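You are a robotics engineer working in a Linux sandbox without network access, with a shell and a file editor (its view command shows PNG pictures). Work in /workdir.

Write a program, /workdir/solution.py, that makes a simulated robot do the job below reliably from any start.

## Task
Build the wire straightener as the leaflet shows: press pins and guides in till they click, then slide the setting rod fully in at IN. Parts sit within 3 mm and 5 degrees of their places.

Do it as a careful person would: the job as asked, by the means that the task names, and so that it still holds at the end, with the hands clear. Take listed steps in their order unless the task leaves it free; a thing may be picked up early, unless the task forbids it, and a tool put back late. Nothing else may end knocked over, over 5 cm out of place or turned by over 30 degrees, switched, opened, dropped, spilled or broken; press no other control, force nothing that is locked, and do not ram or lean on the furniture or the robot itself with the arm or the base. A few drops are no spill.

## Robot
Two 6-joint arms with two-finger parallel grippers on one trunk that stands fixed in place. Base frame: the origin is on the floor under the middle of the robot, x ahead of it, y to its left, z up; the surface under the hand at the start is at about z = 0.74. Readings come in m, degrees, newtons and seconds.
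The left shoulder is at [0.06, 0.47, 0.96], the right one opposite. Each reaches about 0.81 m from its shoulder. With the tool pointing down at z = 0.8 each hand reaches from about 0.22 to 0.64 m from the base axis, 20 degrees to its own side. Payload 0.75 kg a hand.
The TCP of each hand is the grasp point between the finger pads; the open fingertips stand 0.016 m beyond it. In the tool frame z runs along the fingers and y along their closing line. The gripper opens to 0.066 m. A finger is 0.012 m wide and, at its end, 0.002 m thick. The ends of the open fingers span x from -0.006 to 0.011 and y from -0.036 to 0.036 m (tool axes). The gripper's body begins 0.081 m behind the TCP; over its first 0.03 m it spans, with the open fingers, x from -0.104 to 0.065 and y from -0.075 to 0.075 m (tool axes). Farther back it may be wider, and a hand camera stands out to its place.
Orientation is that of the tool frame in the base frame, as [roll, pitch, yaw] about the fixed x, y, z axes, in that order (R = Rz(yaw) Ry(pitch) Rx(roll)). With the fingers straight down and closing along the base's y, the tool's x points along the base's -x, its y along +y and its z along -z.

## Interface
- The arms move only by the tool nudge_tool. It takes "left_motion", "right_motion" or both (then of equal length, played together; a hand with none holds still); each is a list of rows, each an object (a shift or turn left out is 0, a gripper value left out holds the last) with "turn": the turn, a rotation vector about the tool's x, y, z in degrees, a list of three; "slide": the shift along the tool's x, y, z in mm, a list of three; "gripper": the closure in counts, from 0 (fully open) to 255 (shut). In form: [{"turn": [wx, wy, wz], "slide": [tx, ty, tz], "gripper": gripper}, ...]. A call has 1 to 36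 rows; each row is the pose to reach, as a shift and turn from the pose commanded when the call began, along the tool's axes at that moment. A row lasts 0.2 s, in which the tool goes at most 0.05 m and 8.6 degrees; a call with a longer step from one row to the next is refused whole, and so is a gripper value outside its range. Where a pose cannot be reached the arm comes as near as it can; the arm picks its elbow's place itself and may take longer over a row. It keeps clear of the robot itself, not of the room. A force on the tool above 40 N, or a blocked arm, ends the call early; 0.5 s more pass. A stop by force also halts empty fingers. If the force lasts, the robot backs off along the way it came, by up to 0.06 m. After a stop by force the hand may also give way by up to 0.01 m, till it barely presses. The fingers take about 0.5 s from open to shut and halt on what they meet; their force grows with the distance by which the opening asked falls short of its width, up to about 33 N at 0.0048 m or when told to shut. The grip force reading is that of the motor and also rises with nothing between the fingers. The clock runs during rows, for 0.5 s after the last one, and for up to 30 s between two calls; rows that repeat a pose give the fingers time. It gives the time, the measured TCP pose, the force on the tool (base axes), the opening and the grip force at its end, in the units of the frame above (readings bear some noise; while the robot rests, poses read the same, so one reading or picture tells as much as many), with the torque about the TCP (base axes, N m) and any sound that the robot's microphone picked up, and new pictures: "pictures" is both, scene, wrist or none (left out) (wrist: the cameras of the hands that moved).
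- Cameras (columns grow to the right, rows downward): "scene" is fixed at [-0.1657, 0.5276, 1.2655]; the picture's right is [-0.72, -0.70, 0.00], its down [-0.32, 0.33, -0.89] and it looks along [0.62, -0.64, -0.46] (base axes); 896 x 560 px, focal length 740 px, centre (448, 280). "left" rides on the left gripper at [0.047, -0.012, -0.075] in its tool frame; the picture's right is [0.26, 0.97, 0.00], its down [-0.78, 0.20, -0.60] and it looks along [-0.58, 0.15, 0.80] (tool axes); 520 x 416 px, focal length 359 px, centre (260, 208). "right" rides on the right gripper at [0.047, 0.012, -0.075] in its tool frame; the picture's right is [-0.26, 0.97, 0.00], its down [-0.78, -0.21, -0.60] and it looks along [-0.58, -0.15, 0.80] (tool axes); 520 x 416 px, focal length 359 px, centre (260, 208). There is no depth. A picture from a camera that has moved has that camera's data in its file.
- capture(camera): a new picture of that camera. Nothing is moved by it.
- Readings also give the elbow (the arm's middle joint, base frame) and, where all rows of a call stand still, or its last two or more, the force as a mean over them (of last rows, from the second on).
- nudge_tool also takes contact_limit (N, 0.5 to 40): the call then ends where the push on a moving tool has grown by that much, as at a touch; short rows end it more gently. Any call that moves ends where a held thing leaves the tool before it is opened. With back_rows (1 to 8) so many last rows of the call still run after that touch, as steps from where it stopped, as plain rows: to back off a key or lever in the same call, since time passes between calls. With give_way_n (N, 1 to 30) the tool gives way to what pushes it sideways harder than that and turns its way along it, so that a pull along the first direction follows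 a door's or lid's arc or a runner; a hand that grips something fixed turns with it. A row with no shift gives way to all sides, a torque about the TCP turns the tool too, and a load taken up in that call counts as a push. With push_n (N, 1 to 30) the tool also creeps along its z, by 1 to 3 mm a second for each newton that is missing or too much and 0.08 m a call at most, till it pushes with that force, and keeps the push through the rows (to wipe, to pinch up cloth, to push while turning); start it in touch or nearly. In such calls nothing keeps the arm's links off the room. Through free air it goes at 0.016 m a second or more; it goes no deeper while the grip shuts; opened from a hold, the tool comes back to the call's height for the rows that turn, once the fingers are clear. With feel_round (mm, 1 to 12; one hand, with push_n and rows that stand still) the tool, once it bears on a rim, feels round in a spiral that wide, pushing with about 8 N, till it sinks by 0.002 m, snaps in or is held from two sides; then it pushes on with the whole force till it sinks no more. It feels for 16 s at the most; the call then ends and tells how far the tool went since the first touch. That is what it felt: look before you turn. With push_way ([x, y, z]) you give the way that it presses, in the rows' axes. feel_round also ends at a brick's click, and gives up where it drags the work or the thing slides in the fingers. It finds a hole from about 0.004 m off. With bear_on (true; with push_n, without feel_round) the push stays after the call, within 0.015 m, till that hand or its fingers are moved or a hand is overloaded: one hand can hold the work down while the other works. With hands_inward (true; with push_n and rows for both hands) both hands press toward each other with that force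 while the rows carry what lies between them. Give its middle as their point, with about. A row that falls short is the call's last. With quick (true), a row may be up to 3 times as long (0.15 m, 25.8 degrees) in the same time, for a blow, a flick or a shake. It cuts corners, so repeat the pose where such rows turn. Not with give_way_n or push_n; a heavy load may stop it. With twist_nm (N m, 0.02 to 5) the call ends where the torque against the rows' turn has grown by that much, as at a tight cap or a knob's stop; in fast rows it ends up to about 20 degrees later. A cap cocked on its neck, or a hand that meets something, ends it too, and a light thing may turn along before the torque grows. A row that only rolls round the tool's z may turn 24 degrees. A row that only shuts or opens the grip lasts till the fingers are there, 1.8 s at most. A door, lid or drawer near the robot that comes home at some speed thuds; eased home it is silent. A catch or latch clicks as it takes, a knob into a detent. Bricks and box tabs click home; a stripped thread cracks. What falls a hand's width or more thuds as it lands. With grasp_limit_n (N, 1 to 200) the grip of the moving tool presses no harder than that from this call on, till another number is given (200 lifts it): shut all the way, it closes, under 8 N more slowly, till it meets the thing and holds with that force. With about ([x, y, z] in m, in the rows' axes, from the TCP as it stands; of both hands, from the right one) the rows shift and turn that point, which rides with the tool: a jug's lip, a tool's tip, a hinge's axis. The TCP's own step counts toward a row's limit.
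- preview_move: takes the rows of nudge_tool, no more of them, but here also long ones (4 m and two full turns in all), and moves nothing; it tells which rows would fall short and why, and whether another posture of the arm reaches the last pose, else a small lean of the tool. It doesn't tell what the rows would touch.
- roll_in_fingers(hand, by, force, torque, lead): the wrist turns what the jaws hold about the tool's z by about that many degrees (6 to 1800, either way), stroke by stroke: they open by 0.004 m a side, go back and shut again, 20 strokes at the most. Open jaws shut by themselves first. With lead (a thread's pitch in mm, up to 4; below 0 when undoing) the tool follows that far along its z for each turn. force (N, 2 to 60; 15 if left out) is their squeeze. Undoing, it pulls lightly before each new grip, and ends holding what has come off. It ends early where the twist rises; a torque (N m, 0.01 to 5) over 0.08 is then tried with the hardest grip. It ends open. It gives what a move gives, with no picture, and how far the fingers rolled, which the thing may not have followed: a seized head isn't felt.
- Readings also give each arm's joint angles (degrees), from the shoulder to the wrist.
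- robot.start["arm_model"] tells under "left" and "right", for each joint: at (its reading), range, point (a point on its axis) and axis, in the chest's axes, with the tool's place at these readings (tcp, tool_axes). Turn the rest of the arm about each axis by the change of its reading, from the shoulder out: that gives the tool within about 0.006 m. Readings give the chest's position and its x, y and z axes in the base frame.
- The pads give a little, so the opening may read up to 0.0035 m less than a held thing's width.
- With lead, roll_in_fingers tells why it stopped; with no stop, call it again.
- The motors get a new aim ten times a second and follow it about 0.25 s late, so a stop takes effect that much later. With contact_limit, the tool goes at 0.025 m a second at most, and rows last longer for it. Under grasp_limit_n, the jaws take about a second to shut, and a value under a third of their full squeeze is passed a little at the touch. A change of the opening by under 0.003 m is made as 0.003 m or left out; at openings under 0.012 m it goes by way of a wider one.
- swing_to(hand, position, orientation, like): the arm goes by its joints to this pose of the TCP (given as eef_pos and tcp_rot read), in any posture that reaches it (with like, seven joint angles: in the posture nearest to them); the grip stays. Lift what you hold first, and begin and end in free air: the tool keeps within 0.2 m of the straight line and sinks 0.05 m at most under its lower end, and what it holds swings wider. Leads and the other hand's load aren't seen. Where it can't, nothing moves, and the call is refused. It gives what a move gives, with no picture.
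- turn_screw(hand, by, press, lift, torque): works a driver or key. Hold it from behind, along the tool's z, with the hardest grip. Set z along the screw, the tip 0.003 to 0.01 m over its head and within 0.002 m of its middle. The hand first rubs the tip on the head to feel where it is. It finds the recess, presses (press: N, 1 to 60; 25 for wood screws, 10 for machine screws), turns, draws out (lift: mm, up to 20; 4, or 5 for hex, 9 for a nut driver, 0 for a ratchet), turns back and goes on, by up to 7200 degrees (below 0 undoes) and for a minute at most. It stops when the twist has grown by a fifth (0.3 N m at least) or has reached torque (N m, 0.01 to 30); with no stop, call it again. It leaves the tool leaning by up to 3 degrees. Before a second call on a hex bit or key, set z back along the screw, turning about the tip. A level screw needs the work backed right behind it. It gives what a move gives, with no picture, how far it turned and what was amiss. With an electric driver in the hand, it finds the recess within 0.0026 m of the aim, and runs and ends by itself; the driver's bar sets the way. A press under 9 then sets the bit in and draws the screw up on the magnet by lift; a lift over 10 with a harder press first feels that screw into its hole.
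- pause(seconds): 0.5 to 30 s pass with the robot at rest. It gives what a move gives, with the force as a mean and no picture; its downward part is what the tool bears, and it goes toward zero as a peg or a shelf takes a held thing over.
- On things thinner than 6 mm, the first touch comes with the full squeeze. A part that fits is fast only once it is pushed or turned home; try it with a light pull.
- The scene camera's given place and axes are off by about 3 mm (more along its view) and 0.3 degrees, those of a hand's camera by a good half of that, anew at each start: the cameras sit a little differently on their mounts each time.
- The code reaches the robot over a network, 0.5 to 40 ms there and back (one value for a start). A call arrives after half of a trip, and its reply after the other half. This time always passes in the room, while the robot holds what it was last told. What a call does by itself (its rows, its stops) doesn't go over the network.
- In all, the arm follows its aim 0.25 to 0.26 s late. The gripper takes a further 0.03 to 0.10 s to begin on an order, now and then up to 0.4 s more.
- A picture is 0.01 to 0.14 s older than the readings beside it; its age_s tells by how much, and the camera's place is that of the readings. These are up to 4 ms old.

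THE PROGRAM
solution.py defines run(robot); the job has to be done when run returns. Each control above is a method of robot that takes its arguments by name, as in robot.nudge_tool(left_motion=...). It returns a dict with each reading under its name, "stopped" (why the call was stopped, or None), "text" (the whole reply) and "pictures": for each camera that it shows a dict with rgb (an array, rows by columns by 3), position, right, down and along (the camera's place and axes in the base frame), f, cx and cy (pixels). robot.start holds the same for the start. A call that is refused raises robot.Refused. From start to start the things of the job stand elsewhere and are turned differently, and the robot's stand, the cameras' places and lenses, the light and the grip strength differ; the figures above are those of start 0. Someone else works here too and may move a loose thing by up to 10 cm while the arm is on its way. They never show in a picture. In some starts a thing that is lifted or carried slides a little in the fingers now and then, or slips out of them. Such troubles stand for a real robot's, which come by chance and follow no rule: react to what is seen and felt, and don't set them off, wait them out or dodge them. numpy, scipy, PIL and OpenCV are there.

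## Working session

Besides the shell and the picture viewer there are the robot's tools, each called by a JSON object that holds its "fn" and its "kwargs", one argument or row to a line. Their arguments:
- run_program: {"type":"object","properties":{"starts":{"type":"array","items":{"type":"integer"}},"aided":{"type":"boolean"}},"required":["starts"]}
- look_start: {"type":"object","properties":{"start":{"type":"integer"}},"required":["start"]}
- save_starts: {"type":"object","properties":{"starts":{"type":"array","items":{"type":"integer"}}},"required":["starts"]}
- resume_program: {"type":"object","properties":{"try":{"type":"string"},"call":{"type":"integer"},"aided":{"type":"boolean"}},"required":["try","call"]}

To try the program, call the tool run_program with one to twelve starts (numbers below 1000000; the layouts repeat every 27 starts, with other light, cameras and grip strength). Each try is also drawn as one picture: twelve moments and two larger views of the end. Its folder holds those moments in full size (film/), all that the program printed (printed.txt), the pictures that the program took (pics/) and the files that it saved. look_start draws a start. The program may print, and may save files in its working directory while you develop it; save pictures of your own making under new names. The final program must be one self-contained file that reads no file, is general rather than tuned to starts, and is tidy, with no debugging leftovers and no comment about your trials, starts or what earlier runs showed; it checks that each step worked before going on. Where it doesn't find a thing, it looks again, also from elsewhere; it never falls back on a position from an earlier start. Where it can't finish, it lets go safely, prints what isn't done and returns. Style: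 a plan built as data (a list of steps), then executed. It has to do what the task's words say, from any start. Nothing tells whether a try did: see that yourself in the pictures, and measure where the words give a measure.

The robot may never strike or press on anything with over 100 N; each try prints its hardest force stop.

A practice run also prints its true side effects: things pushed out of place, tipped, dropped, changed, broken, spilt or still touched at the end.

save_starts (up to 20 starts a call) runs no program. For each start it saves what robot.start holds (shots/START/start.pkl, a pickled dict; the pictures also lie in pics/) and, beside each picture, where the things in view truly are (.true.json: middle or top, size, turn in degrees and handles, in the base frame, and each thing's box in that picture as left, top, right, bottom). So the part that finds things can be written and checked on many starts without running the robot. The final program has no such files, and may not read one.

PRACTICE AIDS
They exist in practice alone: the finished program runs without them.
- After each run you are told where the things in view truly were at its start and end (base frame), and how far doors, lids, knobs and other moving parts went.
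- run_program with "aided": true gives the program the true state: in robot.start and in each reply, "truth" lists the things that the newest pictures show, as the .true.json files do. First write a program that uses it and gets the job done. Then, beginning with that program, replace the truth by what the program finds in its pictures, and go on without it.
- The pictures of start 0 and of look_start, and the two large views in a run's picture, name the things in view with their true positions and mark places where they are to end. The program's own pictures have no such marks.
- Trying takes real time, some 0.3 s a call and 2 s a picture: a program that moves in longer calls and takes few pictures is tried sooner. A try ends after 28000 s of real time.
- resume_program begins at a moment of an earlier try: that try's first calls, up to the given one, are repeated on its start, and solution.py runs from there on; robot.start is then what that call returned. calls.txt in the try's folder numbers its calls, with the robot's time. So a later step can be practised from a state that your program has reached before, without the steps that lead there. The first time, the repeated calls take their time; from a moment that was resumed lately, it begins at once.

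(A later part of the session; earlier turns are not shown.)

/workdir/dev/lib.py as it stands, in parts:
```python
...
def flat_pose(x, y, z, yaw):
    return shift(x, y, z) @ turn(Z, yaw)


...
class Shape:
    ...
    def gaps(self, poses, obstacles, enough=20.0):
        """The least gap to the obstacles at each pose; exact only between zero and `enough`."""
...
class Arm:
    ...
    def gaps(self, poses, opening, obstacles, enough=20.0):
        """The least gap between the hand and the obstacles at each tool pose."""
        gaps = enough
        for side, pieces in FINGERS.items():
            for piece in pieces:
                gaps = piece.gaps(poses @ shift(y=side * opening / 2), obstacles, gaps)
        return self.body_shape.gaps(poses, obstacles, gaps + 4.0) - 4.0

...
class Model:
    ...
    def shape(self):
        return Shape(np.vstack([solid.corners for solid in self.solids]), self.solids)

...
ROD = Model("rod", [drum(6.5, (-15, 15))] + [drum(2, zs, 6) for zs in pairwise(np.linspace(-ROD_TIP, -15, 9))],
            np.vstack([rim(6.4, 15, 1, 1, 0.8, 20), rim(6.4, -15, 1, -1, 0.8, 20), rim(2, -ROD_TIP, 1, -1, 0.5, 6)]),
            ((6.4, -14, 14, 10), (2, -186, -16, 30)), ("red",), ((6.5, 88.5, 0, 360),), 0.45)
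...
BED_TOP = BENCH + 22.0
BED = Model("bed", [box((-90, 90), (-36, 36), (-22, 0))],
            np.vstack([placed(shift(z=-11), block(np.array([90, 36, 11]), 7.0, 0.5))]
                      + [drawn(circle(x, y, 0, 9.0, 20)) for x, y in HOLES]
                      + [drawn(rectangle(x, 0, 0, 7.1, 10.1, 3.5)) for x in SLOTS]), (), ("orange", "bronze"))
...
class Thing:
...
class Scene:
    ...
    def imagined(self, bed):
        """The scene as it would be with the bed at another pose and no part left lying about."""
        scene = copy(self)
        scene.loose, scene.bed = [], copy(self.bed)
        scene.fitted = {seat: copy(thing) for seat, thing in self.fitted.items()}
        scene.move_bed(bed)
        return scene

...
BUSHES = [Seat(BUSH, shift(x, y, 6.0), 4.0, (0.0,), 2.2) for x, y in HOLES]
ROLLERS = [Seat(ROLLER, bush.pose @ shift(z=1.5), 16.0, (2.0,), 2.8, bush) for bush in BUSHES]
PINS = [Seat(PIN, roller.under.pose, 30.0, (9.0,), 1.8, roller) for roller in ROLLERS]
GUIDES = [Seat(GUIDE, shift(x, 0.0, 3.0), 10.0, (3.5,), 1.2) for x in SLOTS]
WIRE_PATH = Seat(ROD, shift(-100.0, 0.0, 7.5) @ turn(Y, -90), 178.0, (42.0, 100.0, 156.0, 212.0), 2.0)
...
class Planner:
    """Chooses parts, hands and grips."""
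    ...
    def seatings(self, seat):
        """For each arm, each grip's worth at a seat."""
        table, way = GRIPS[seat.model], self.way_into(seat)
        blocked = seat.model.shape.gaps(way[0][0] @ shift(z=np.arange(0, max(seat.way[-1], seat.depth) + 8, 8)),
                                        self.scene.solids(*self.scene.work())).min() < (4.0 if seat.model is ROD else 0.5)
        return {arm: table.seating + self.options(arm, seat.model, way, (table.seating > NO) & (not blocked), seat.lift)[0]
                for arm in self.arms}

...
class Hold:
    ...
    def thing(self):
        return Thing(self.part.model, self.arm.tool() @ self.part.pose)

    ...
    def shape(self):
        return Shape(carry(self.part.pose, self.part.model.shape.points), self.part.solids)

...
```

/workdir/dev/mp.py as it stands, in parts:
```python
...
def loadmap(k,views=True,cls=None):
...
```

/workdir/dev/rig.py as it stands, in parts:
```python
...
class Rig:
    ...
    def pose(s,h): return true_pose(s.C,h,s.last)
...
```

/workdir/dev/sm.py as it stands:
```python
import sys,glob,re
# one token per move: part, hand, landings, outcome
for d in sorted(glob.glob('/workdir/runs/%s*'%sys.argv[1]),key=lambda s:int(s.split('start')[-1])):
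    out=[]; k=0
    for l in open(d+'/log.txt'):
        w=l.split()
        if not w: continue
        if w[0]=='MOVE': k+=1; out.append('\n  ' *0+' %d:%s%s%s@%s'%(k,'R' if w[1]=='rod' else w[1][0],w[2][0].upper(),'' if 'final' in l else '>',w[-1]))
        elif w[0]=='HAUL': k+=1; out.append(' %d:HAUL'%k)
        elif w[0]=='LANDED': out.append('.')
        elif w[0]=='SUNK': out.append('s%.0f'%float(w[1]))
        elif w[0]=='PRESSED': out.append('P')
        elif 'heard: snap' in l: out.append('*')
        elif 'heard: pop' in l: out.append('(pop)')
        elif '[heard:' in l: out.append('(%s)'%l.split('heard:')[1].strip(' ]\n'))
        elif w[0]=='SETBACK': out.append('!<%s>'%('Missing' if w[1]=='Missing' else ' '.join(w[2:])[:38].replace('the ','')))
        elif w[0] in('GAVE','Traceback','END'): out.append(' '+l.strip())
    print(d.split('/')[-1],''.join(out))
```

```bash
cd /workdir/dev; export OMP_NUM_THREADS=1 OPENBLAS_NUM_THREADS=1; cat > /tmp/t3.py <<'EOF'
import sys; sys.path.insert(0,'/workdir/dev')
from mp import *
for k in (4,):
    b,_=loadmap(k,False,Builder); sc=b.scene; pl=b.planner; sc.loose=[t for t in sc.loose if t.model is ROD]
    sc.fitted={s:Thing(s.model,sc.bed.pose@s.pose) for s in BUSHES+ROLLERS+PINS}
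    fixed = [solid for thing in sc.trays + [sc.stand, sc.leaflet] for solid in thing.solids]
    for x in (523,503):
      for y in (-75,-55):
        for yaw in (45,55,62,70,120):
            P=flat_pose(x,y,BED_TOP,yaw); t=Planner(b.arms,sc.imagined(P))
            print(x,y,yaw,'%.0f'%BED.shape.gaps(P[None],fixed)[0],['%.1f'%max(w.max() for w in t.seatings(s).values()) for s in GUIDES+[WIRE_PATH]])
EOF
python /tmp/t3.py
```

```text
523 -75 45 16 ['9.6', '-inf', '9.0']
523 -75 55 14 ['9.6', '-inf', '9.1']
523 -75 62 12 ['10.0', '-inf', '9.1']
523 -75 70 12 ['10.0', '-inf', '-inf']
523 -75 120 13 ['7.2', '8.8', '8.7']
523 -55 45 15 ['9.6', '-inf', '9.0']
523 -55 55 20 ['9.6', '-inf', '9.1']
523 -55 62 20 ['10.0', '-inf', '9.1']
523 -55 70 20 ['10.0', '-inf', '9.0']
523 -55 120 20 ['4.3', '9.1', '8.7']
503 -75 45 -0 ['9.6', '4.2', '9.0']
503 -75 55 5 ['9.6', '4.2', '9.0']
503 -75 62 10 ['10.0', '4.2', '9.0']
503 -75 70 12 ['10.0', '4.1', '-inf']
503 -75 120 5 ['9.0', '9.1', '8.6']
503 -55 45 -0 ['9.6', '-inf', '9.0']
503 -55 55 4 ['9.6', '-inf', '9.0']
503 -55 62 12 ['9.9', '-inf', '9.1']
503 -55 70 20 ['10.0', '-inf', '9.0']
503 -55 120 5 ['8.0', '9.4', '8.6']
```

{"fn": "run_program", "kwargs": {
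  "starts": [15,17,18,19,21,22,23,24,26,31]
}}

```text
start 15: the program ran to its end; ended at 1437 s after 954 calls; force stops 0; side effects: none; picture: runs/022_start15/film.png
truly, at the start (base frame, m): orange straightener bed middle [0.54, -0.055, 0.751], turned -90.0 degrees; long bronze bush middle [0.6, -0.142, 0.75], turned 88.0 degrees; white grooved roller middle [0.509, 0.224, 0.747], turned 135.0 degrees; long bronze bush middle [0.476, -0.113, 0.75], turned 4.0 degrees; white grooved roller middle [0.427, 0.228, 0.747], turned 130.0 degrees; long bronze bush middle [0.503, -0.17, 0.748], turned 0.0 degrees; white grooved roller middle [0.31, 0.222, 0.747], turned 167.0 degrees; long bronze bush middle [0.617, -0.036, 0.75], turned 101.0 degrees; white grooved roller middle [0.591, 0.157, 0.763], turned 76.0 degrees; long bronze bush middle [0.682, 0.217, 0.75], turned 136.0 degrees; white grooved roller middle [0.312, 0.028, 0.747], turned -136.0 degrees; red-handled setting rod middle [0.394, -0.057, 0.77], turned 180.0 degrees; steel axle pin middle [0.382, -0.212, 0.764], turned 158.0 degrees; steel axle pin middle [0.381, -0.362, 0.749], turned 16.0 degrees; steel axle pin middle [0.464, -0.153, 0.749], turned 9.0 degrees; steel axle pin middle [0.542, -0.324, 0.749], turned -173.0 degrees
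truly, at the end (base frame, m): orange straightener bed middle [0.54, -0.055, 0.751], turned -90.0 degrees; white grooved roller middle [0.558, -0.105, 0.769], turned 166.0 degrees; white grooved roller middle [0.522, -0.03, 0.769], turned -2.0 degrees; white grooved roller middle [0.557, -0.005, 0.769], turned 9.0 degrees; white grooved roller middle [0.522, -0.08, 0.769], turned 80.0 degrees; white grooved roller middle [0.558, -0.055, 0.769], turned -119.0 degrees; red-handled setting rod middle [0.54, -0.044, 0.769], turned 180.0 degrees; steel axle pin middle [0.557, -0.005, 0.768], turned -34.0 degrees; steel axle pin middle [0.523, -0.03, 0.768], turned -100.0 degrees; steel axle pin middle [0.557, -0.105, 0.768], turned -75.0 degrees; steel axle pin middle [0.523, -0.08, 0.768], turned -151.0 degrees; steel axle pin middle [0.557, -0.055, 0.768], turned 15.0 degrees; brass wire guide middle [0.54, 0.024, 0.765], turned 90.0 degrees; brass wire guide middle [0.54, -0.134, 0.765], turned -90.0 degrees; red timer cam middle [0.368, -0.438, 0.762], turned -101.0 degrees; white top bearing middle [0.43, -0.437, 0.756], turned 34.0 degrees
The wire straightener is built.

start 17: the program ran to its end; ended at 1697 s after 856 calls; force stops 0; side effects: none; picture: runs/022_start17/film.png
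truly, at the start (base frame, m): orange straightener bed middle [0.486, 0.145, 0.751], turned 86.0 degrees; long bronze bush middle [0.565, 0.234, 0.75], turned 57.0 degrees; white grooved roller middle [0.668, 0.394, 0.747], turned 89.0 degrees; long bronze bush middle [0.553, 0.424, 0.748], turned -179.0 degrees; white grooved roller middle [0.467, 0.283, 0.763], turned -143.0 degrees; long bronze bush middle [0.452, 0.432, 0.75], turned -87.0 degrees; white grooved roller middle [0.341, 0.425, 0.747], turned -47.0 degrees; long bronze bush middle [0.305, 0.234, 0.75], turned -7.0 degrees; white grooved roller middle [0.642, 0.161, 0.747], turned -67.0 degrees; long bronze bush middle [0.56, 0.333, 0.766], turned 66.0 degrees; white grooved roller middle [0.607, 0.35, 0.763], turned 99.0 degrees; red-handled setting rod middle [0.37, 0.143, 0.77], turned -179.0 degrees; steel axle pin middle [0.322, -0.004, 0.749], turned 143.0 degrees; steel axle pin middle [0.363, -0.165, 0.749], turned -34.0 degrees; steel axle pin middle [0.444, -0.012, 0.764], turned 53.0 degrees; steel axle pin middle [0.436, -0.157, 0.749], turned -59.0 degrees
truly, at the end (base frame, m): orange straightener bed middle [0.486, 0.145, 0.751], turned 86.0 degrees; white grooved roller middle [0.47, 0.146, 0.769], turned 104.0 degrees; long bronze bush middle [0.465, 0.096, 0.768], turned 17.0 degrees; white grooved roller middle [0.506, 0.168, 0.769], turned -18.0 degrees; white grooved roller middle [0.473, 0.196, 0.769], turned 163.0 degrees; white grooved roller middle [0.465, 0.096, 0.769], turned 0.0 degrees; white grooved roller middle [0.502, 0.119, 0.769], turned 12.0 degrees; red-handled setting rod middle [0.37, 0.143, 0.77], turned -179.0 degrees; steel axle pin middle [0.218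, 0.014, 0.054], turned 131.0 degrees; steel axle pin middle [0.473, 0.196, 0.769], turned 4.0 degrees; steel axle pin middle [0.505, 0.168, 0.768], turned 74.0 degrees; steel axle pin middle [0.469, 0.146, 0.768], turned -135.0 degrees; steel axle pin middle [0.502, 0.119, 0.768], turned -97.0 degrees; brass wire guide middle [0.569, 0.042, 0.746], turned -82.0 degrees; black timer cam middle [0.489, -0.239, 0.762], turned -98.0 degrees; white top bearing middle [0.43, -0.237, 0.756], turned 34.0 degrees
GAVE UP (dev limit)

start 18: the program ran to its end; ended at 1477 s after 934 calls; force stops 0; side effects: none; picture: runs/022_start18/film.png
truly, at the start (base frame, m): orange straightener bed middle [0.458, 0.014, 0.751], turned -89.0 degrees; long bronze bush middle [0.279, -0.123, 0.75], turned -126.0 degrees; white grooved roller middle [0.285, 0.119, 0.757], turned 22.0 degrees; long bronze bush middle [0.506, 0.277, 0.75], turned -54.0 degrees; white grooved roller middle [0.569, 0.247, 0.763], turned -99.0 degrees; long bronze bush middle [0.298, -0.012, 0.75], turned 90.0 degrees; white grooved roller middle [0.552, 0.087, 0.747], turned 41.0 degrees; long bronze bush middle [0.255, -0.026, 0.75], turned 151.0 degrees; white grooved roller middle [0.446, 0.214, 0.763], turned 171.0 degrees; long bronze bush middle [0.53, -0.147, 0.766], turned 100.0 degrees; white grooved roller middle [0.35, 0.28, 0.747], turned 154.0 degrees; red-handled setting rod middle [0.344, -0.007, 0.77], turned 180.0 degrees; steel axle pin middle [0.332, -0.162, 0.764], turned 158.0 degrees; steel axle pin middle [0.29, -0.18, 0.749], turned 88.0 degrees; steel axle pin middle [0.394, -0.162, 0.764], turned 53.0 degrees; steel axle pin middle [0.398, -0.313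, 0.749], turned -67.0 degrees
truly, at the end (base frame, m): orange straightener bed middle [0.458, 0.014, 0.751], turned -89.0 degrees; white grooved roller middle [0.477, -0.036, 0.769], turned -149.0 degrees; long bronze bush middle [0.474, 0.064, 0.768], turned -159.0 degrees; white grooved roller middle [0.476, 0.014, 0.769], turned -97.0 degrees; white grooved roller middle [0.44, 0.038, 0.769], turned 52.0 degrees; long bronze bush middle [0.44, 0.038, 0.768], turned -48.0 degrees; white grooved roller middle [0.475, 0.064, 0.769], turned 85.0 degrees; white grooved roller middle [0.441, -0.012, 0.769], turned -37.0 degrees; red-handled setting rod middle [0.458, 0.025, 0.769], turned 1.0 degrees; steel axle pin middle [0.476, -0.036, 0.768], turned -34.0 degrees; steel axle pin middle [0.44, 0.038, 0.768], turned -164.0 degrees; steel axle pin middle [0.475, 0.014, 0.768], turned -147.0 degrees; steel axle pin middle [0.474, 0.064, 0.768], turned -140.0 degrees; steel axle pin middle [0.441, -0.012, 0.768], turned -179.0 degrees; brass wire guide middle [0.457, 0.093, 0.765], turned -89.0 degrees; yellow timer cam middle [0.379, -0.451, 0.763], turned -72.0 degrees
The wire straightener is built.

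start 19: the program ran to its end; ended at 1950 s after 1128 calls; force stops 0; side effects: none; picture: runs/022_start19/film.png
truly, at the start (base frame, m): orange straightener bed middle [0.539, 0.063, 0.751], turned 168.0 degrees; long bronze bush middle [0.505, 0.253, 0.766], turned -162.0 degrees; white grooved roller middle [0.54, 0.313, 0.756], turned -174.0 degrees; long bronze bush middle [0.363, 0.268, 0.766], turned -139.0 degrees; white grooved roller middle [0.311, 0.07, 0.747], turned 46.0 degrees; long bronze bush middle [0.302, 0.128, 0.75], turned -61.0 degrees; white grooved roller middle [0.419, 0.194, 0.763], turned 3.0 degrees; long bronze bush middle [0.33, 0.338, 0.75], turned 170.0 degrees; white grooved roller middle [0.528, 0.178, 0.763], turned 150.0 degrees; long bronze bush middle [0.376, 0.318, 0.75], turned -122.0 degrees; white grooved roller middle [0.659, 0.33, 0.747], turned 157.0 degrees; red-handled setting rod middle [0.394, 0.043, 0.77], turned 180.0 degrees; steel axle pin middle [0.325, -0.049, 0.749], turned -12.0 degrees; steel axle pin middle [0.365, -0.245, 0.749], turned -1.0 degrees; steel axle pin middle [0.444, -0.112, 0.764], turned 53.0 degrees; steel axle pin middle [0.444, -0.178, 0.764], turned -75.0 degrees
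truly, at the end (base frame, m): orange straightener bed middle [0.528, 0.087, 0.751], turned -130.0 degrees; long bronze bush middle [0.498, 0.08, 0.768], turned -124.0 degrees; white grooved roller middle [0.573, 0.114, 0.769], turned 121.0 degrees; white grooved roller middle [0.53, 0.118, 0.769], turned -132.0 degrees; long bronze bush middle [0.53, 0.118, 0.768], turned -150.0 degrees; white grooved roller middle [0.498, 0.08, 0.769], turned -15.0 degrees; white grooved roller middle [0.541, 0.076, 0.769], turned -31.0 degrees; white grooved roller middle [0.509, 0.038, 0.769], turned -118.0 degrees; red-handled setting rod middle [0.535, 0.096, 0.769], turned 140.0 degrees; steel axle pin middle [0.531, 0.118, 0.768], turned 178.0 degrees; steel axle pin middle [0.509, 0.038, 0.768], turned -67.0 degrees; steel axle pin middle [0.541, 0.076, 0.768], turned -117.0 degrees; steel axle pin middle [0.498, 0.079, 0.768], turned 33.0 degrees; brass wire guide middle [0.477, 0.027, 0.765], turned -130.0 degrees; brass wire guide middle [0.579, 0.148, 0.765], turned -130.0 degrees; flanged bronze bush middle [0.37, -0.403, 0.754], turned -84.0 degrees
The wire straightener is built.

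start 21: the program ran to its end; ended at 1449 s after 964 calls; force stops 0; side effects: none; picture: runs/022_start21/film.png
truly, at the start (base frame, m): orange straightener bed middle [0.498, -0.006, 0.751], turned -82.0 degrees; long bronze bush middle [0.395, -0.016, 0.75], turned -27.0 degrees; white grooved roller middle [0.58, 0.092, 0.747], turned -179.0 degrees; long bronze bush middle [0.473, 0.207, 0.766], turned 35.0 degrees; white grooved roller middle [0.272, -0.095, 0.747], turned 31.0 degrees; long bronze bush middle [0.294, 0.024, 0.75], turned 68.0 degrees; white grooved roller middle [0.358, 0.292, 0.747], turned -44.0 degrees; long bronze bush middle [0.531, 0.258, 0.766], turned 168.0 degrees; white grooved roller middle [0.309, 0.201, 0.763], turned 87.0 degrees; long bronze bush middle [0.445, 0.098, 0.748], turned -86.0 degrees; white grooved roller middle [0.477, 0.289, 0.747], turned 65.0 degrees; red-handled setting rod middle [0.344, -0.007, 0.77], turned -180.0 degrees; steel axle pin middle [0.332, -0.162, 0.764], turned 158.0 degrees; steel axle pin middle [0.309, -0.286, 0.749], turned 11.0 degrees; steel axle pin middle [0.394, -0.162, 0.764], turned 53.0 degrees; steel axle pin middle [0.394, -0.228, 0.764], turned -75.0 degrees
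truly, at the end (base frame, m): orange straightener bed middle [0.498, -0.006, 0.751], turned -82.0 degrees; white grooved roller middle [0.484, -0.033, 0.769], turned 150.0 degrees; white grooved roller middle [0.522, -0.053, 0.769], turned 178.0 degrees; long bronze bush middle [0.508, 0.046, 0.768], turned 97.0 degrees; white grooved roller middle [0.508, 0.046, 0.769], turned -161.0 degrees; white grooved roller middle [0.515, -0.004, 0.769], turned -49.0 degrees; white grooved roller middle [0.477, 0.016, 0.769], turned 135.0 degrees; red-handled setting rod middle [0.496, 0.005, 0.769], turned 8.0 degrees; steel axle pin middle [0.522, -0.053, 0.768], turned 140.0 degrees; steel axle pin middle [0.477, 0.016, 0.768], turned -99.0 degrees; steel axle pin middle [0.515, -0.004, 0.769], turned -89.0 degrees; steel axle pin middle [0.508, 0.046, 0.769], turned 107.0 degrees; steel axle pin middle [0.484, -0.033, 0.768], turned -70.0 degrees; brass wire guide middle [0.509, -0.084, 0.765], turned 98.0 degrees; brass wire guide middle [0.487, 0.072, 0.765], turned 98.0 degrees; yellow timer cam middle [0.379, -0.451, 0.763], turned -72.0 degrees
The wire straightener is built.

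start 22: the program ran to its end; ended at 1488 s after 944 calls; force stops 0; side effects: none; picture: runs/022_start22/film.png
truly, at the start (base frame, m): orange straightener bed middle [0.56, 0.004, 0.751], turned -87.0 degrees; long bronze bush middle [0.63, 0.037, 0.75], turned 149.0 degrees; white grooved roller middle [0.468, 0.065, 0.747], turned -119.0 degrees; long bronze bush middle [0.349, 0.09, 0.75], turned 83.0 degrees; white grooved roller middle [0.483, 0.182, 0.763], turned 91.0 degrees; long bronze bush middle [0.383, -0.136, 0.766], turned -130.0 degrees; white grooved roller middle [0.552, 0.267, 0.755], turned 41.0 degrees; long bronze bush middle [0.641, 0.286, 0.75], turned 24.0 degrees; white grooved roller middle [0.647, -0.12, 0.747], turned 162.0 degrees; long bronze bush middle [0.432, 0.141, 0.766], turned 98.0 degrees; white grooved roller middle [0.391, 0.266, 0.755], turned 112.0 degrees; red-handled setting rod middle [0.394, -0.007, 0.77], turned 180.0 degrees; steel axle pin middle [0.319, -0.178, 0.749], turned 17.0 degrees; steel axle pin middle [0.338, -0.298, 0.749], turned 119.0 degrees; steel axle pin middle [0.444, -0.162, 0.764], turned 53.0 degrees; steel axle pin middle [0.523, -0.318, 0.749], turned -146.0 degrees
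truly, at the end (base frame, m): orange straightener bed middle [0.56, 0.004, 0.751], turned -87.0 degrees; white grooved roller middle [0.575, 0.054, 0.769], turned -149.0 degrees; white grooved roller middle [0.541, 0.028, 0.769], turned -7.0 degrees; white grooved roller middle [0.578, 0.004, 0.769], turned -99.0 degrees; white grooved roller middle [0.544, -0.022, 0.769], turned 120.0 degrees; white grooved roller middle [0.581, -0.045, 0.769], turned -36.0 degrees; red-handled setting rod middle [0.56, 0.015, 0.769], turned -177.0 degrees; steel axle pin middle [0.542, 0.028, 0.768], turned -159.0 degrees; steel axle pin middle [0.575, 0.055, 0.768], turned -126.0 degrees; steel axle pin middle [0.58, -0.045, 0.768], turned 171.0 degrees; steel axle pin middle [0.544, -0.022, 0.768], turned 171.0 degrees; steel axle pin middle [0.577, 0.005, 0.768], turned -127.0 degrees; brass wire guide middle [0.565, -0.075, 0.765], turned -87.0 degrees; brass wire guide middle [0.556, 0.083, 0.765], turned 93.0 degrees; red timer cam middle [0.368, -0.388, 0.762], turned -101.0 degrees; flanged bronze bush middle [0.37, -0.453, 0.754], turned -84.0 degrees
The wire straightener is built.

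start 23: the program ran to its end; ended at 1440 s after 923 calls; force stops 0; side effects: none; picture: runs/022_start23/film.png
truly, at the start (base frame, m): orange straightener bed middle [0.54, -0.055, 0.751], turned -90.0 degrees; long bronze bush middle [0.54, 0.185, 0.766], turned 79.0 degrees; white grooved roller middle [0.308, 0.049, 0.747], turned -19.0 degrees; long bronze bush middle [0.306, 0.153, 0.75], turned -71.0 degrees; white grooved roller middle [0.431, 0.168, 0.763], turned 86.0 degrees; long bronze bush middle [0.3, -0.117, 0.75], turned 161.0 degrees; white grooved roller middle [0.688, 0.221, 0.747], turned 90.0 degrees; long bronze bush middle [0.4, 0.224, 0.75], turned 162.0 degrees; white grooved roller middle [0.571, 0.23, 0.747], turned 15.0 degrees; long bronze bush middle [0.657, 0.14, 0.75], turned 7.0 degrees; white grooved roller middle [0.318, 0.2, 0.747], turned 55.0 degrees; red-handled setting rod middle [0.408, -0.061, 0.77], turned 178.0 degrees; steel axle pin middle [0.346, -0.155, 0.749], turned 87.0 degrees; steel axle pin middle [0.337, -0.293, 0.749], turned 171.0 degrees; steel axle pin middle [0.468, -0.16, 0.749], turned -124.0 degrees; steel axle pin middle [0.479, -0.31, 0.764], turned -78.0 degrees
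truly, at the end (base frame, m): orange straightener bed middle [0.54, -0.055, 0.751], turned -90.0 degrees; white grooved roller middle [0.558, -0.105, 0.769], turned -31.0 degrees; white grooved roller middle [0.558, -0.005, 0.769], turned -58.0 degrees; white grooved roller middle [0.522, -0.03, 0.769], turned 8.0 degrees; white grooved roller middle [0.522, -0.08, 0.769], turned 22.0 degrees; white grooved roller middle [0.558, -0.055, 0.769], turned -153.0 degrees; red-handled setting rod middle [0.54, -0.044, 0.769], turned 180.0 degrees; steel axle pin middle [0.523, -0.03, 0.768], turned -149.0 degrees; steel axle pin middle [0.557, -0.105, 0.768], turned -130.0 degrees; steel axle pin middle [0.523, -0.08, 0.768], turned -119.0 degrees; steel axle pin middle [0.557, -0.005, 0.768], turned 155.0 degrees; steel axle pin middle [0.557, -0.055, 0.768], turned -111.0 degrees; brass wire guide middle [0.54, 0.024, 0.765], turned 90.0 degrees; brass wire guide middle [0.54, -0.134, 0.765], turned 90.0 degrees; red timer cam middle [0.368, -0.438, 0.762], turned -101.0 degrees; white top bearing middle [0.43, -0.437, 0.756], turned 34.0 degrees
The wire straightener is built.

start 24: the program ran to its end; ended at 1451 s after 917 calls; force stops 0; side effects: none; picture: runs/022_start24/film.png
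truly, at the start (base frame, m): orange straightener bed middle [0.579, -0.013, 0.751], turned -95.0 degrees; long bronze bush middle [0.481, -0.098, 0.75], turned -138.0 degrees; white grooved roller middle [0.39, 0.205, 0.763], turned 163.0 degrees; long bronze bush middle [0.481, 0.184, 0.766], turned -119.0 degrees; white grooved roller middle [0.432, 0.281, 0.747], turned -39.0 degrees; long bronze bush middle [0.455, -0.003, 0.75], turned -149.0 degrees; white grooved roller middle [0.341, 0.138, 0.763], turned 142.0 degrees; long bronze bush middle [0.504, 0.269, 0.748], turned 179.0 degrees; white grooved roller middle [0.324, 0.055, 0.747], turned -52.0 degrees; long bronze bush middle [0.325, 0.236, 0.75], turned -157.0 degrees; white grooved roller middle [0.619, 0.154, 0.763], turned 172.0 degrees; red-handled setting rod middle [0.394, -0.007, 0.77], turned -180.0 degrees; steel axle pin middle [0.326, -0.092, 0.749], turned -33.0 degrees; steel axle pin middle [0.382, -0.228, 0.764], turned 173.0 degrees; steel axle pin middle [0.444, -0.162, 0.764], turned 53.0 degrees; steel axle pin middle [0.452, -0.301, 0.749], turned -167.0 degrees
truly, at the end (base frame, m): orange straightener bed middle [0.579, -0.013, 0.751], turned -95.0 degrees; white grooved roller middle [0.592, -0.065, 0.769], turned 13.0 degrees; white grooved roller middle [0.564, 0.013, 0.769], turned 83.0 degrees; white grooved roller middle [0.601, 0.035, 0.769], turned -62.0 degrees; white grooved roller middle [0.597, -0.015, 0.769], turned 8.0 degrees; red-handled setting rod middle [0.58, -0.002, 0.769], turned 175.0 degrees; steel axle pin middle [0.601, 0.035, 0.768], turned 166.0 degrees; steel axle pin middle [0.597, -0.014, 0.768], turned 13.0 degrees; steel axle pin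 middle [0.592, -0.064, 0.769], turned -178.0 degrees; steel axle pin middle [0.56, -0.036, 0.768], turned 172.0 degrees; steel axle pin middle [0.564, 0.014, 0.768], turned -21.0 degrees; brass wire guide middle [0.572, -0.092, 0.765], turned 85.0 degrees; brass wire guide middle [0.586, 0.066, 0.765], turned -95.0 degrees; red timer cam middle [0.368, -0.388, 0.762], turned -101.0 degrees; flanged bronze bush middle [0.37, -0.453, 0.754], turned -84.0 degrees; yellow timer cam middle [0.429, -0.45, 0.763], turned -72.0 degrees
The wire straightener is built.

start 26: the program ran to its end; ended at 1478 s after 947 calls; force stops 0; side effects: none; picture: runs/022_start26/film.png
truly, at the start (base frame, m): orange straightener bed middle [0.477, 0.057, 0.751], turned -79.0 degrees; long bronze bush middle [0.546, 0.268, 0.766], turned 179.0 degrees; white grooved roller middle [0.276, 0.033, 0.747], turned 87.0 degrees; long bronze bush middle [0.505, 0.201, 0.766], turned -173.0 degrees; white grooved roller middle [0.316, 0.256, 0.763], turned -152.0 degrees; long bronze bush middle [0.4, -0.053, 0.75], turned 106.0 degrees; white grooved roller middle [0.448, 0.331, 0.747], turned 142.0 degrees; white grooved roller middle [0.361, 0.322, 0.747], turned -76.0 degrees; long bronze bush middle [0.512, 0.287, 0.766], turned 82.0 degrees; white grooved roller middle [0.447, 0.205, 0.763], turned -16.0 degrees; red-handled setting rod middle [0.343, 0.044, 0.77], turned -176.0 degrees; steel axle pin middle [0.332, -0.112, 0.764], turned 158.0 degrees; steel axle pin middle [0.306, -0.26, 0.749], turned 135.0 degrees; steel axle pin middle [0.394, -0.112, 0.764], turned 53.0 degrees; steel axle pin middle [0.432, -0.222, 0.749], turned 0.0 degrees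; steel axle pin middle [0.456, -0.112, 0.764], turned -120.0 degrees
truly, at the end (base frame, m): orange straightener bed middle [0.477, 0.057, 0.751], turned -79.0 degrees; white grooved roller middle [0.485, 0.109, 0.769], turned -134.0 degrees; long bronze bush middle [0.485, 0.109, 0.768], turned -162.0 degrees; white grooved roller middle [0.495, 0.06, 0.769], turned 134.0 degrees; white grooved roller middle [0.504, 0.011, 0.769], turned -122.0 degrees; long bronze bush middle [0.456, 0.078, 0.768], turned -117.0 degrees; white grooved roller middle [0.456, 0.078, 0.769], turned -143.0 degrees; white grooved roller middle [0.465, 0.029, 0.769], turned -170.0 degrees; red-handled setting rod middle [0.475, 0.068, 0.769], turned -169.0 degrees; steel axle pin middle [0.504, 0.011, 0.768], turned -180.0 degrees; steel axle pin middle [0.465, 0.029, 0.768], turned -64.0 degrees; steel axle pin middle [0.494, 0.06, 0.768], turned -66.0 degrees; steel axle pin middle [0.456, 0.078, 0.768], turned -120.0 degrees; steel axle pin middle [0.485, 0.11, 0.768], turned -19.0 degrees; brass wire guide middle [0.493, -0.02, 0.765], turned -79.0 degrees; brass wire guide middle [0.462, 0.135, 0.765], turned 101.0 degrees
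The wire straightener is built.

start 31: the program ran to its end; ended at 1669 s after 1086 calls; force stops 0; side effects: none; picture: runs/022_start31/film.png
truly, at the start (base frame, m): orange straightener bed middle [0.551, -0.079, 0.751], turned 26.0 degrees; long bronze bush middle [0.642, 0.232, 0.75], turned 123.0 degrees; white grooved roller middle [0.519, 0.21, 0.757], turned -171.0 degrees; long bronze bush middle [0.473, 0.022, 0.75], turned 17.0 degrees; white grooved roller middle [0.529, 0.051, 0.747], turned 120.0 degrees; long bronze bush middle [0.584, -0.22, 0.766], turned 97.0 degrees; white grooved roller middle [0.585, 0.072, 0.763], turned -10.0 degrees; long bronze bush middle [0.38, 0.115, 0.766], turned 171.0 degrees; white grooved roller middle [0.34, 0.062, 0.757], turned -72.0 degrees; long bronze bush middle [0.533, 0.119, 0.766], turned 61.0 degrees; white grooved roller middle [0.59, 0.198, 0.763], turned 40.0 degrees; red-handled setting rod middle [0.394, -0.058, 0.77], turned 178.0 degrees; steel axle pin middle [0.327, -0.287, 0.749], turned -92.0 degrees; steel axle pin middle [0.37, -0.377, 0.749], turned -48.0 degrees; steel axle pin middle [0.444, -0.212, 0.764], turned 53.0 degrees; steel axle pin middle [0.436, -0.341, 0.749], turned 171.0 degrees
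truly, at the end (base frame, m): orange straightener bed middle [0.549, -0.08, 0.751], turned -57.0 degrees; white grooved roller middle [0.564, -0.07, 0.769], turned 118.0 degrees; white grooved roller middle [0.548, -0.11, 0.769], turned 25.0 degrees; white grooved roller middle [0.521, -0.069, 0.769], turned -35.0 degrees; white grooved roller middle [0.591, -0.112, 0.769], turned -4.0 degrees; long bronze bush middle [0.536, -0.028, 0.768], turned 7.0 degrees; white grooved roller middle [0.537, -0.028, 0.769], turned -133.0 degrees; red-handled setting rod middle [0.543, -0.07, 0.769], turned -147.0 degrees; steel axle pin middle [0.536, -0.028, 0.768], turned 161.0 degrees; steel axle pin middle [0.521, -0.068, 0.768], turned 154.0 degrees; steel axle pin middle [0.591, -0.112, 0.77], turned 48.0 degrees; steel axle pin middle [0.564, -0.07, 0.768], turned -164.0 degrees; steel axle pin middle [0.548, -0.11, 0.768], turned 167.0 degrees; brass wire guide middle [0.592, -0.146, 0.765], turned 123.0 degrees; brass wire guide middle [0.506, -0.014, 0.765], turned 123.0 degrees; red timer cam middle [0.368, -0.438, 0.762], turned -101.0 degrees
The wire straightener is built.
```

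```bash
cd /workdir; mkdir -p old/v21 && cp src/*.py old/v21/; python dev/sm.py 022; grep -h "PUSH\|CHECK rod" runs/022_start15/log.txt
```

```text
022_start15  1:bL@63..s5 2:bR@148.s4 3:bR@195.s4 4:bR@242.s4 5:bR>@280 6:bR@318.s4 7:rL@366.s15 8:rR@420.s15 9:rL>@469 10:rR@503.s14 11:rL@556.s15 12:rL@610.s15 13:pR@654.s20*P 14:pR@744.s20*P 15:pR@831.s25*P 16:pR@905.s21*P 17:pR>@984 18:pR@1015.s20*P 19:gR>@1110 20:gL@1143.s8*P 21:gR>@1216 22:gR@1257.s8*P 23:RL@1332 END cpu 178 sim 1437 calls 954 rss 338
022_start17  1:bL@66.s5 2:bL@135.s5 3:bL@183.s5 4:bL@231.s4 5:bL@275.s4 6:rL@330.s15 7:rL@374.s14 8:rL@426.s15 9:rL@475.s16 10:rL@526.s16 11:pL@574.s20*P 12:pL@650.s20*P 13:pL@723.s21*P 14:pR@798.s20*P 15:pR@900!<fingers do not get to pin> 16:pR@959!<fingers do not get to pin> 17:pR@1107!<fingers do not get to pin> 18:pR@1164(thud)!<fingers missed pin>!<Missing> 19:pL>@1392!<Missing>!<Missing>!<no grip takes a pin to its seat>!<no grip takes a pin to its seat>!<no grip takes a pin to its seat>!<no grip takes a pin to its seat> GAVE UP END cpu 319 sim 1697 calls 856 rss 437
022_start18  1:bR@70.s5 2:bL@141.s5 3:bL@202.s4 4:bR@248..s5 5:bL@324.s4 6:rR@383.s15 7:rL@440!<Missing> 8:rL@472.s14 9:rL@520.s15 10:rL@576.s16 11:rL@631.s15 12:pR@684.s20*P 13:pR@771.s21*P 14:pR@863.s20*P 15:pR@969.s20*P 16:pR>@1062 17:pR@1100.s20*P 18:gR@1195.s8*P 19:gR>@1285 20:gL@1316.s7*P 21:RL@1382 END cpu 198 sim 1477 calls 934 rss 312
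022_start19  1:bL@69.s4 2:bL@142.s4 3:bL@193.s4 4:bL@244.s4 5:bL@296.s4 6:rL@347.s14 7:rL@401!<Missing> 8:rL@430.s16 9:rL@483.s15 10:rL@541.s16 11:rL@585.s16 12:pL@628.s20*P 13:pL@699.s21*P 14:pR@783.s20*P 15:pR@870.s21*P 16:pR@967.s20*P 17:HAUL 18:gR>@1116!<guide lies otherwise than thought> 19:gR>@1159!<guide lies otherwise than thought> 20:gR>@1235 21:gL@1269.s9*P 22:gR>@1355 23:gL@1389.s8*P 24:HAUL 25:HAUL!<left arm fell short> 26:HAUL 27:RL@1596!<rod does not go in> 28:RL@1786 END cpu 247 sim 1950 calls 1128 rss 309
022_start21  1:bR@67.s4 2:bL@142.s4 3:bL@193.s4 4:bL@242.s4 5:bL@288.s4 6:rR@339.s16 7:rL@397.s17 8:rL@446.s15 9:rL@488.s15 10:rL@531.s16 11:pR@587.s20*P 12:pR@673.s20*P 13:pR@764.s20*P 14:pR@856.s20*P 15:pR@943.s21*P 16:gR>@1022 17:gR@1057.s6*P 18:gR>@1136 19:gL@1172.s8*P 20:RL@1258 END cpu 192 sim 1449 calls 964 rss 323
022_start22  1:bR@68.s4 2:bL@142.s5 3:bL@194.s4 4:bL@244.s4 5:bL@290.s4 6:rL@327.s16 7:rL@381.s14 8:rL@431.s15 9:rR@493.s16 10:rL@545.s16 11:pR@598.s20*P 12:pR@689.s20*P 13:pR@766.s20*P 14:pR@866.s24*P 15:pR@942.s21*P 16:gR@1032.s6*P 17:gR>@1122 18:gL@1160!<stopped in row 6 (left hand): held>!<Missing> 19:gR>@1217 20:gL@1252.s7*P 21:RL@1345 END cpu 189 sim 1488 calls 944 rss 315
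022_start23  1:bL@63.s4 2:bR@143.s5 3:bL@198.s4 4:bL@268.s4 5:bL@315.s4 6:rR@361.s16 7:rL@414.s16 8:rL@467.s15 9:rL@516.s16 10:rL@561.s16 11:pR@610.s19*P 12:pR@703.s20*P 13:pR@780.s20*P 14:pR@874.s20*P!<Missing> 15:pR>@963 16:pR@1001.s20*P 17:gR@1082.s6*P 18:gR>@1163!<Missing> 19:gR>@1194 20:gL@1247.s8*P 21:RL@1336 END cpu 201 sim 1440 calls 923 rss 321
022_start24  1:bL@64.s5 2:bR@136.s4 3:bR@181.s4 4:bL@228.s5 5:bL@286.s4 6:rL@333.s15 7:rR@380.s15 8:rL>@435 9:rR@471.s15 10:rL@521.s14 11:rL@579.s15 12:pL@628.s24*P 13:pR@713.s21*P 14:pR@793.s20*P 15:pR@870.s20*P 16:pR@955.s25*P 17:gR>@1030 18:gL@1066!<guide lies otherwise than thought> 19:gR>@1108 20:gL@1147.s8*P 21:gL>@1215!<guide lies otherwise than thought> 22:gR@1261.s6*P 23:RL@1349 END cpu 182 sim 1451 calls 917 rss 344
022_start26  1:bL@70.s4 2:bL@152.s4 3:bL@200.s4 4:bL@244.s4 5:bL@284.s4 6:rL@336.s15 7:rL@388.s16 8:rL@432.s16 9:rL@478.s16 10:rL@528.s16 11:pL@578.s20*P 12:pR@666.s20*P 13:pL@760.s22*P 14:pR@844.s26*P 15:pR>@939 16:pR@974.s24*P 17:gR@1054!<Missing> 18:gR@1103.s9*P 19:gR>@1216 20:gR>@1254 21:gL@1282.s6*P 22:RL@1374 END cpu 224 sim 1478 calls 947 rss 351
022_start31  1:bR@70.s5 2:bR@140.s4 3:bR@183.s4 4:bL>@225 5:bR@260!<Missing> 6:bR@299.s4 7:bL@344.s4 8:rR@394.s16 9:rR@449.s14 10:rL@495.s14 11:rL>@549 12:rR@577.s15 13:rL@647.s15 14:pR@700.s20*P 15:pR@783.s20*P 16:pR@860.s26*P 17:pR@935.s20*P 18:pR@1016..s25*P 19:HAUL 20:gR>@1171 21:gR@1209.s8*P 22:gR>@1291 23:gR@1318.s7*P 24:HAUL!<right arm fell short> 25:HAUL 26:HAUL 27:HAUL 28:RL@1571 END cpu 214 sim 1669 calls 1086 rss 308
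  CHECK rod [39.   0.8  0.9] 0.69 172 2
  PUSH 4.6 5.1 of 39.0 3.48
  PUSH 9.2 8.5 of 39.0 3.68
  PUSH 13.8 13.7 of 39.0 3.78
  PUSH 18.5 18.4 of 39.0 1.69
  PUSH 23.1 22.8 of 39.0 3.28
  PUSH 27.7 27.6 of 39.0 2.98
  PUSH 32.3 32.8 of 39.0 4.78
  PUSH 36.9 36.5 of 39.0 4.78
  PUSH 41.5 40.0 of 39.0 4.78
  CHECK rod [-0.8  0.3  0.3] 0.71 64 2
```

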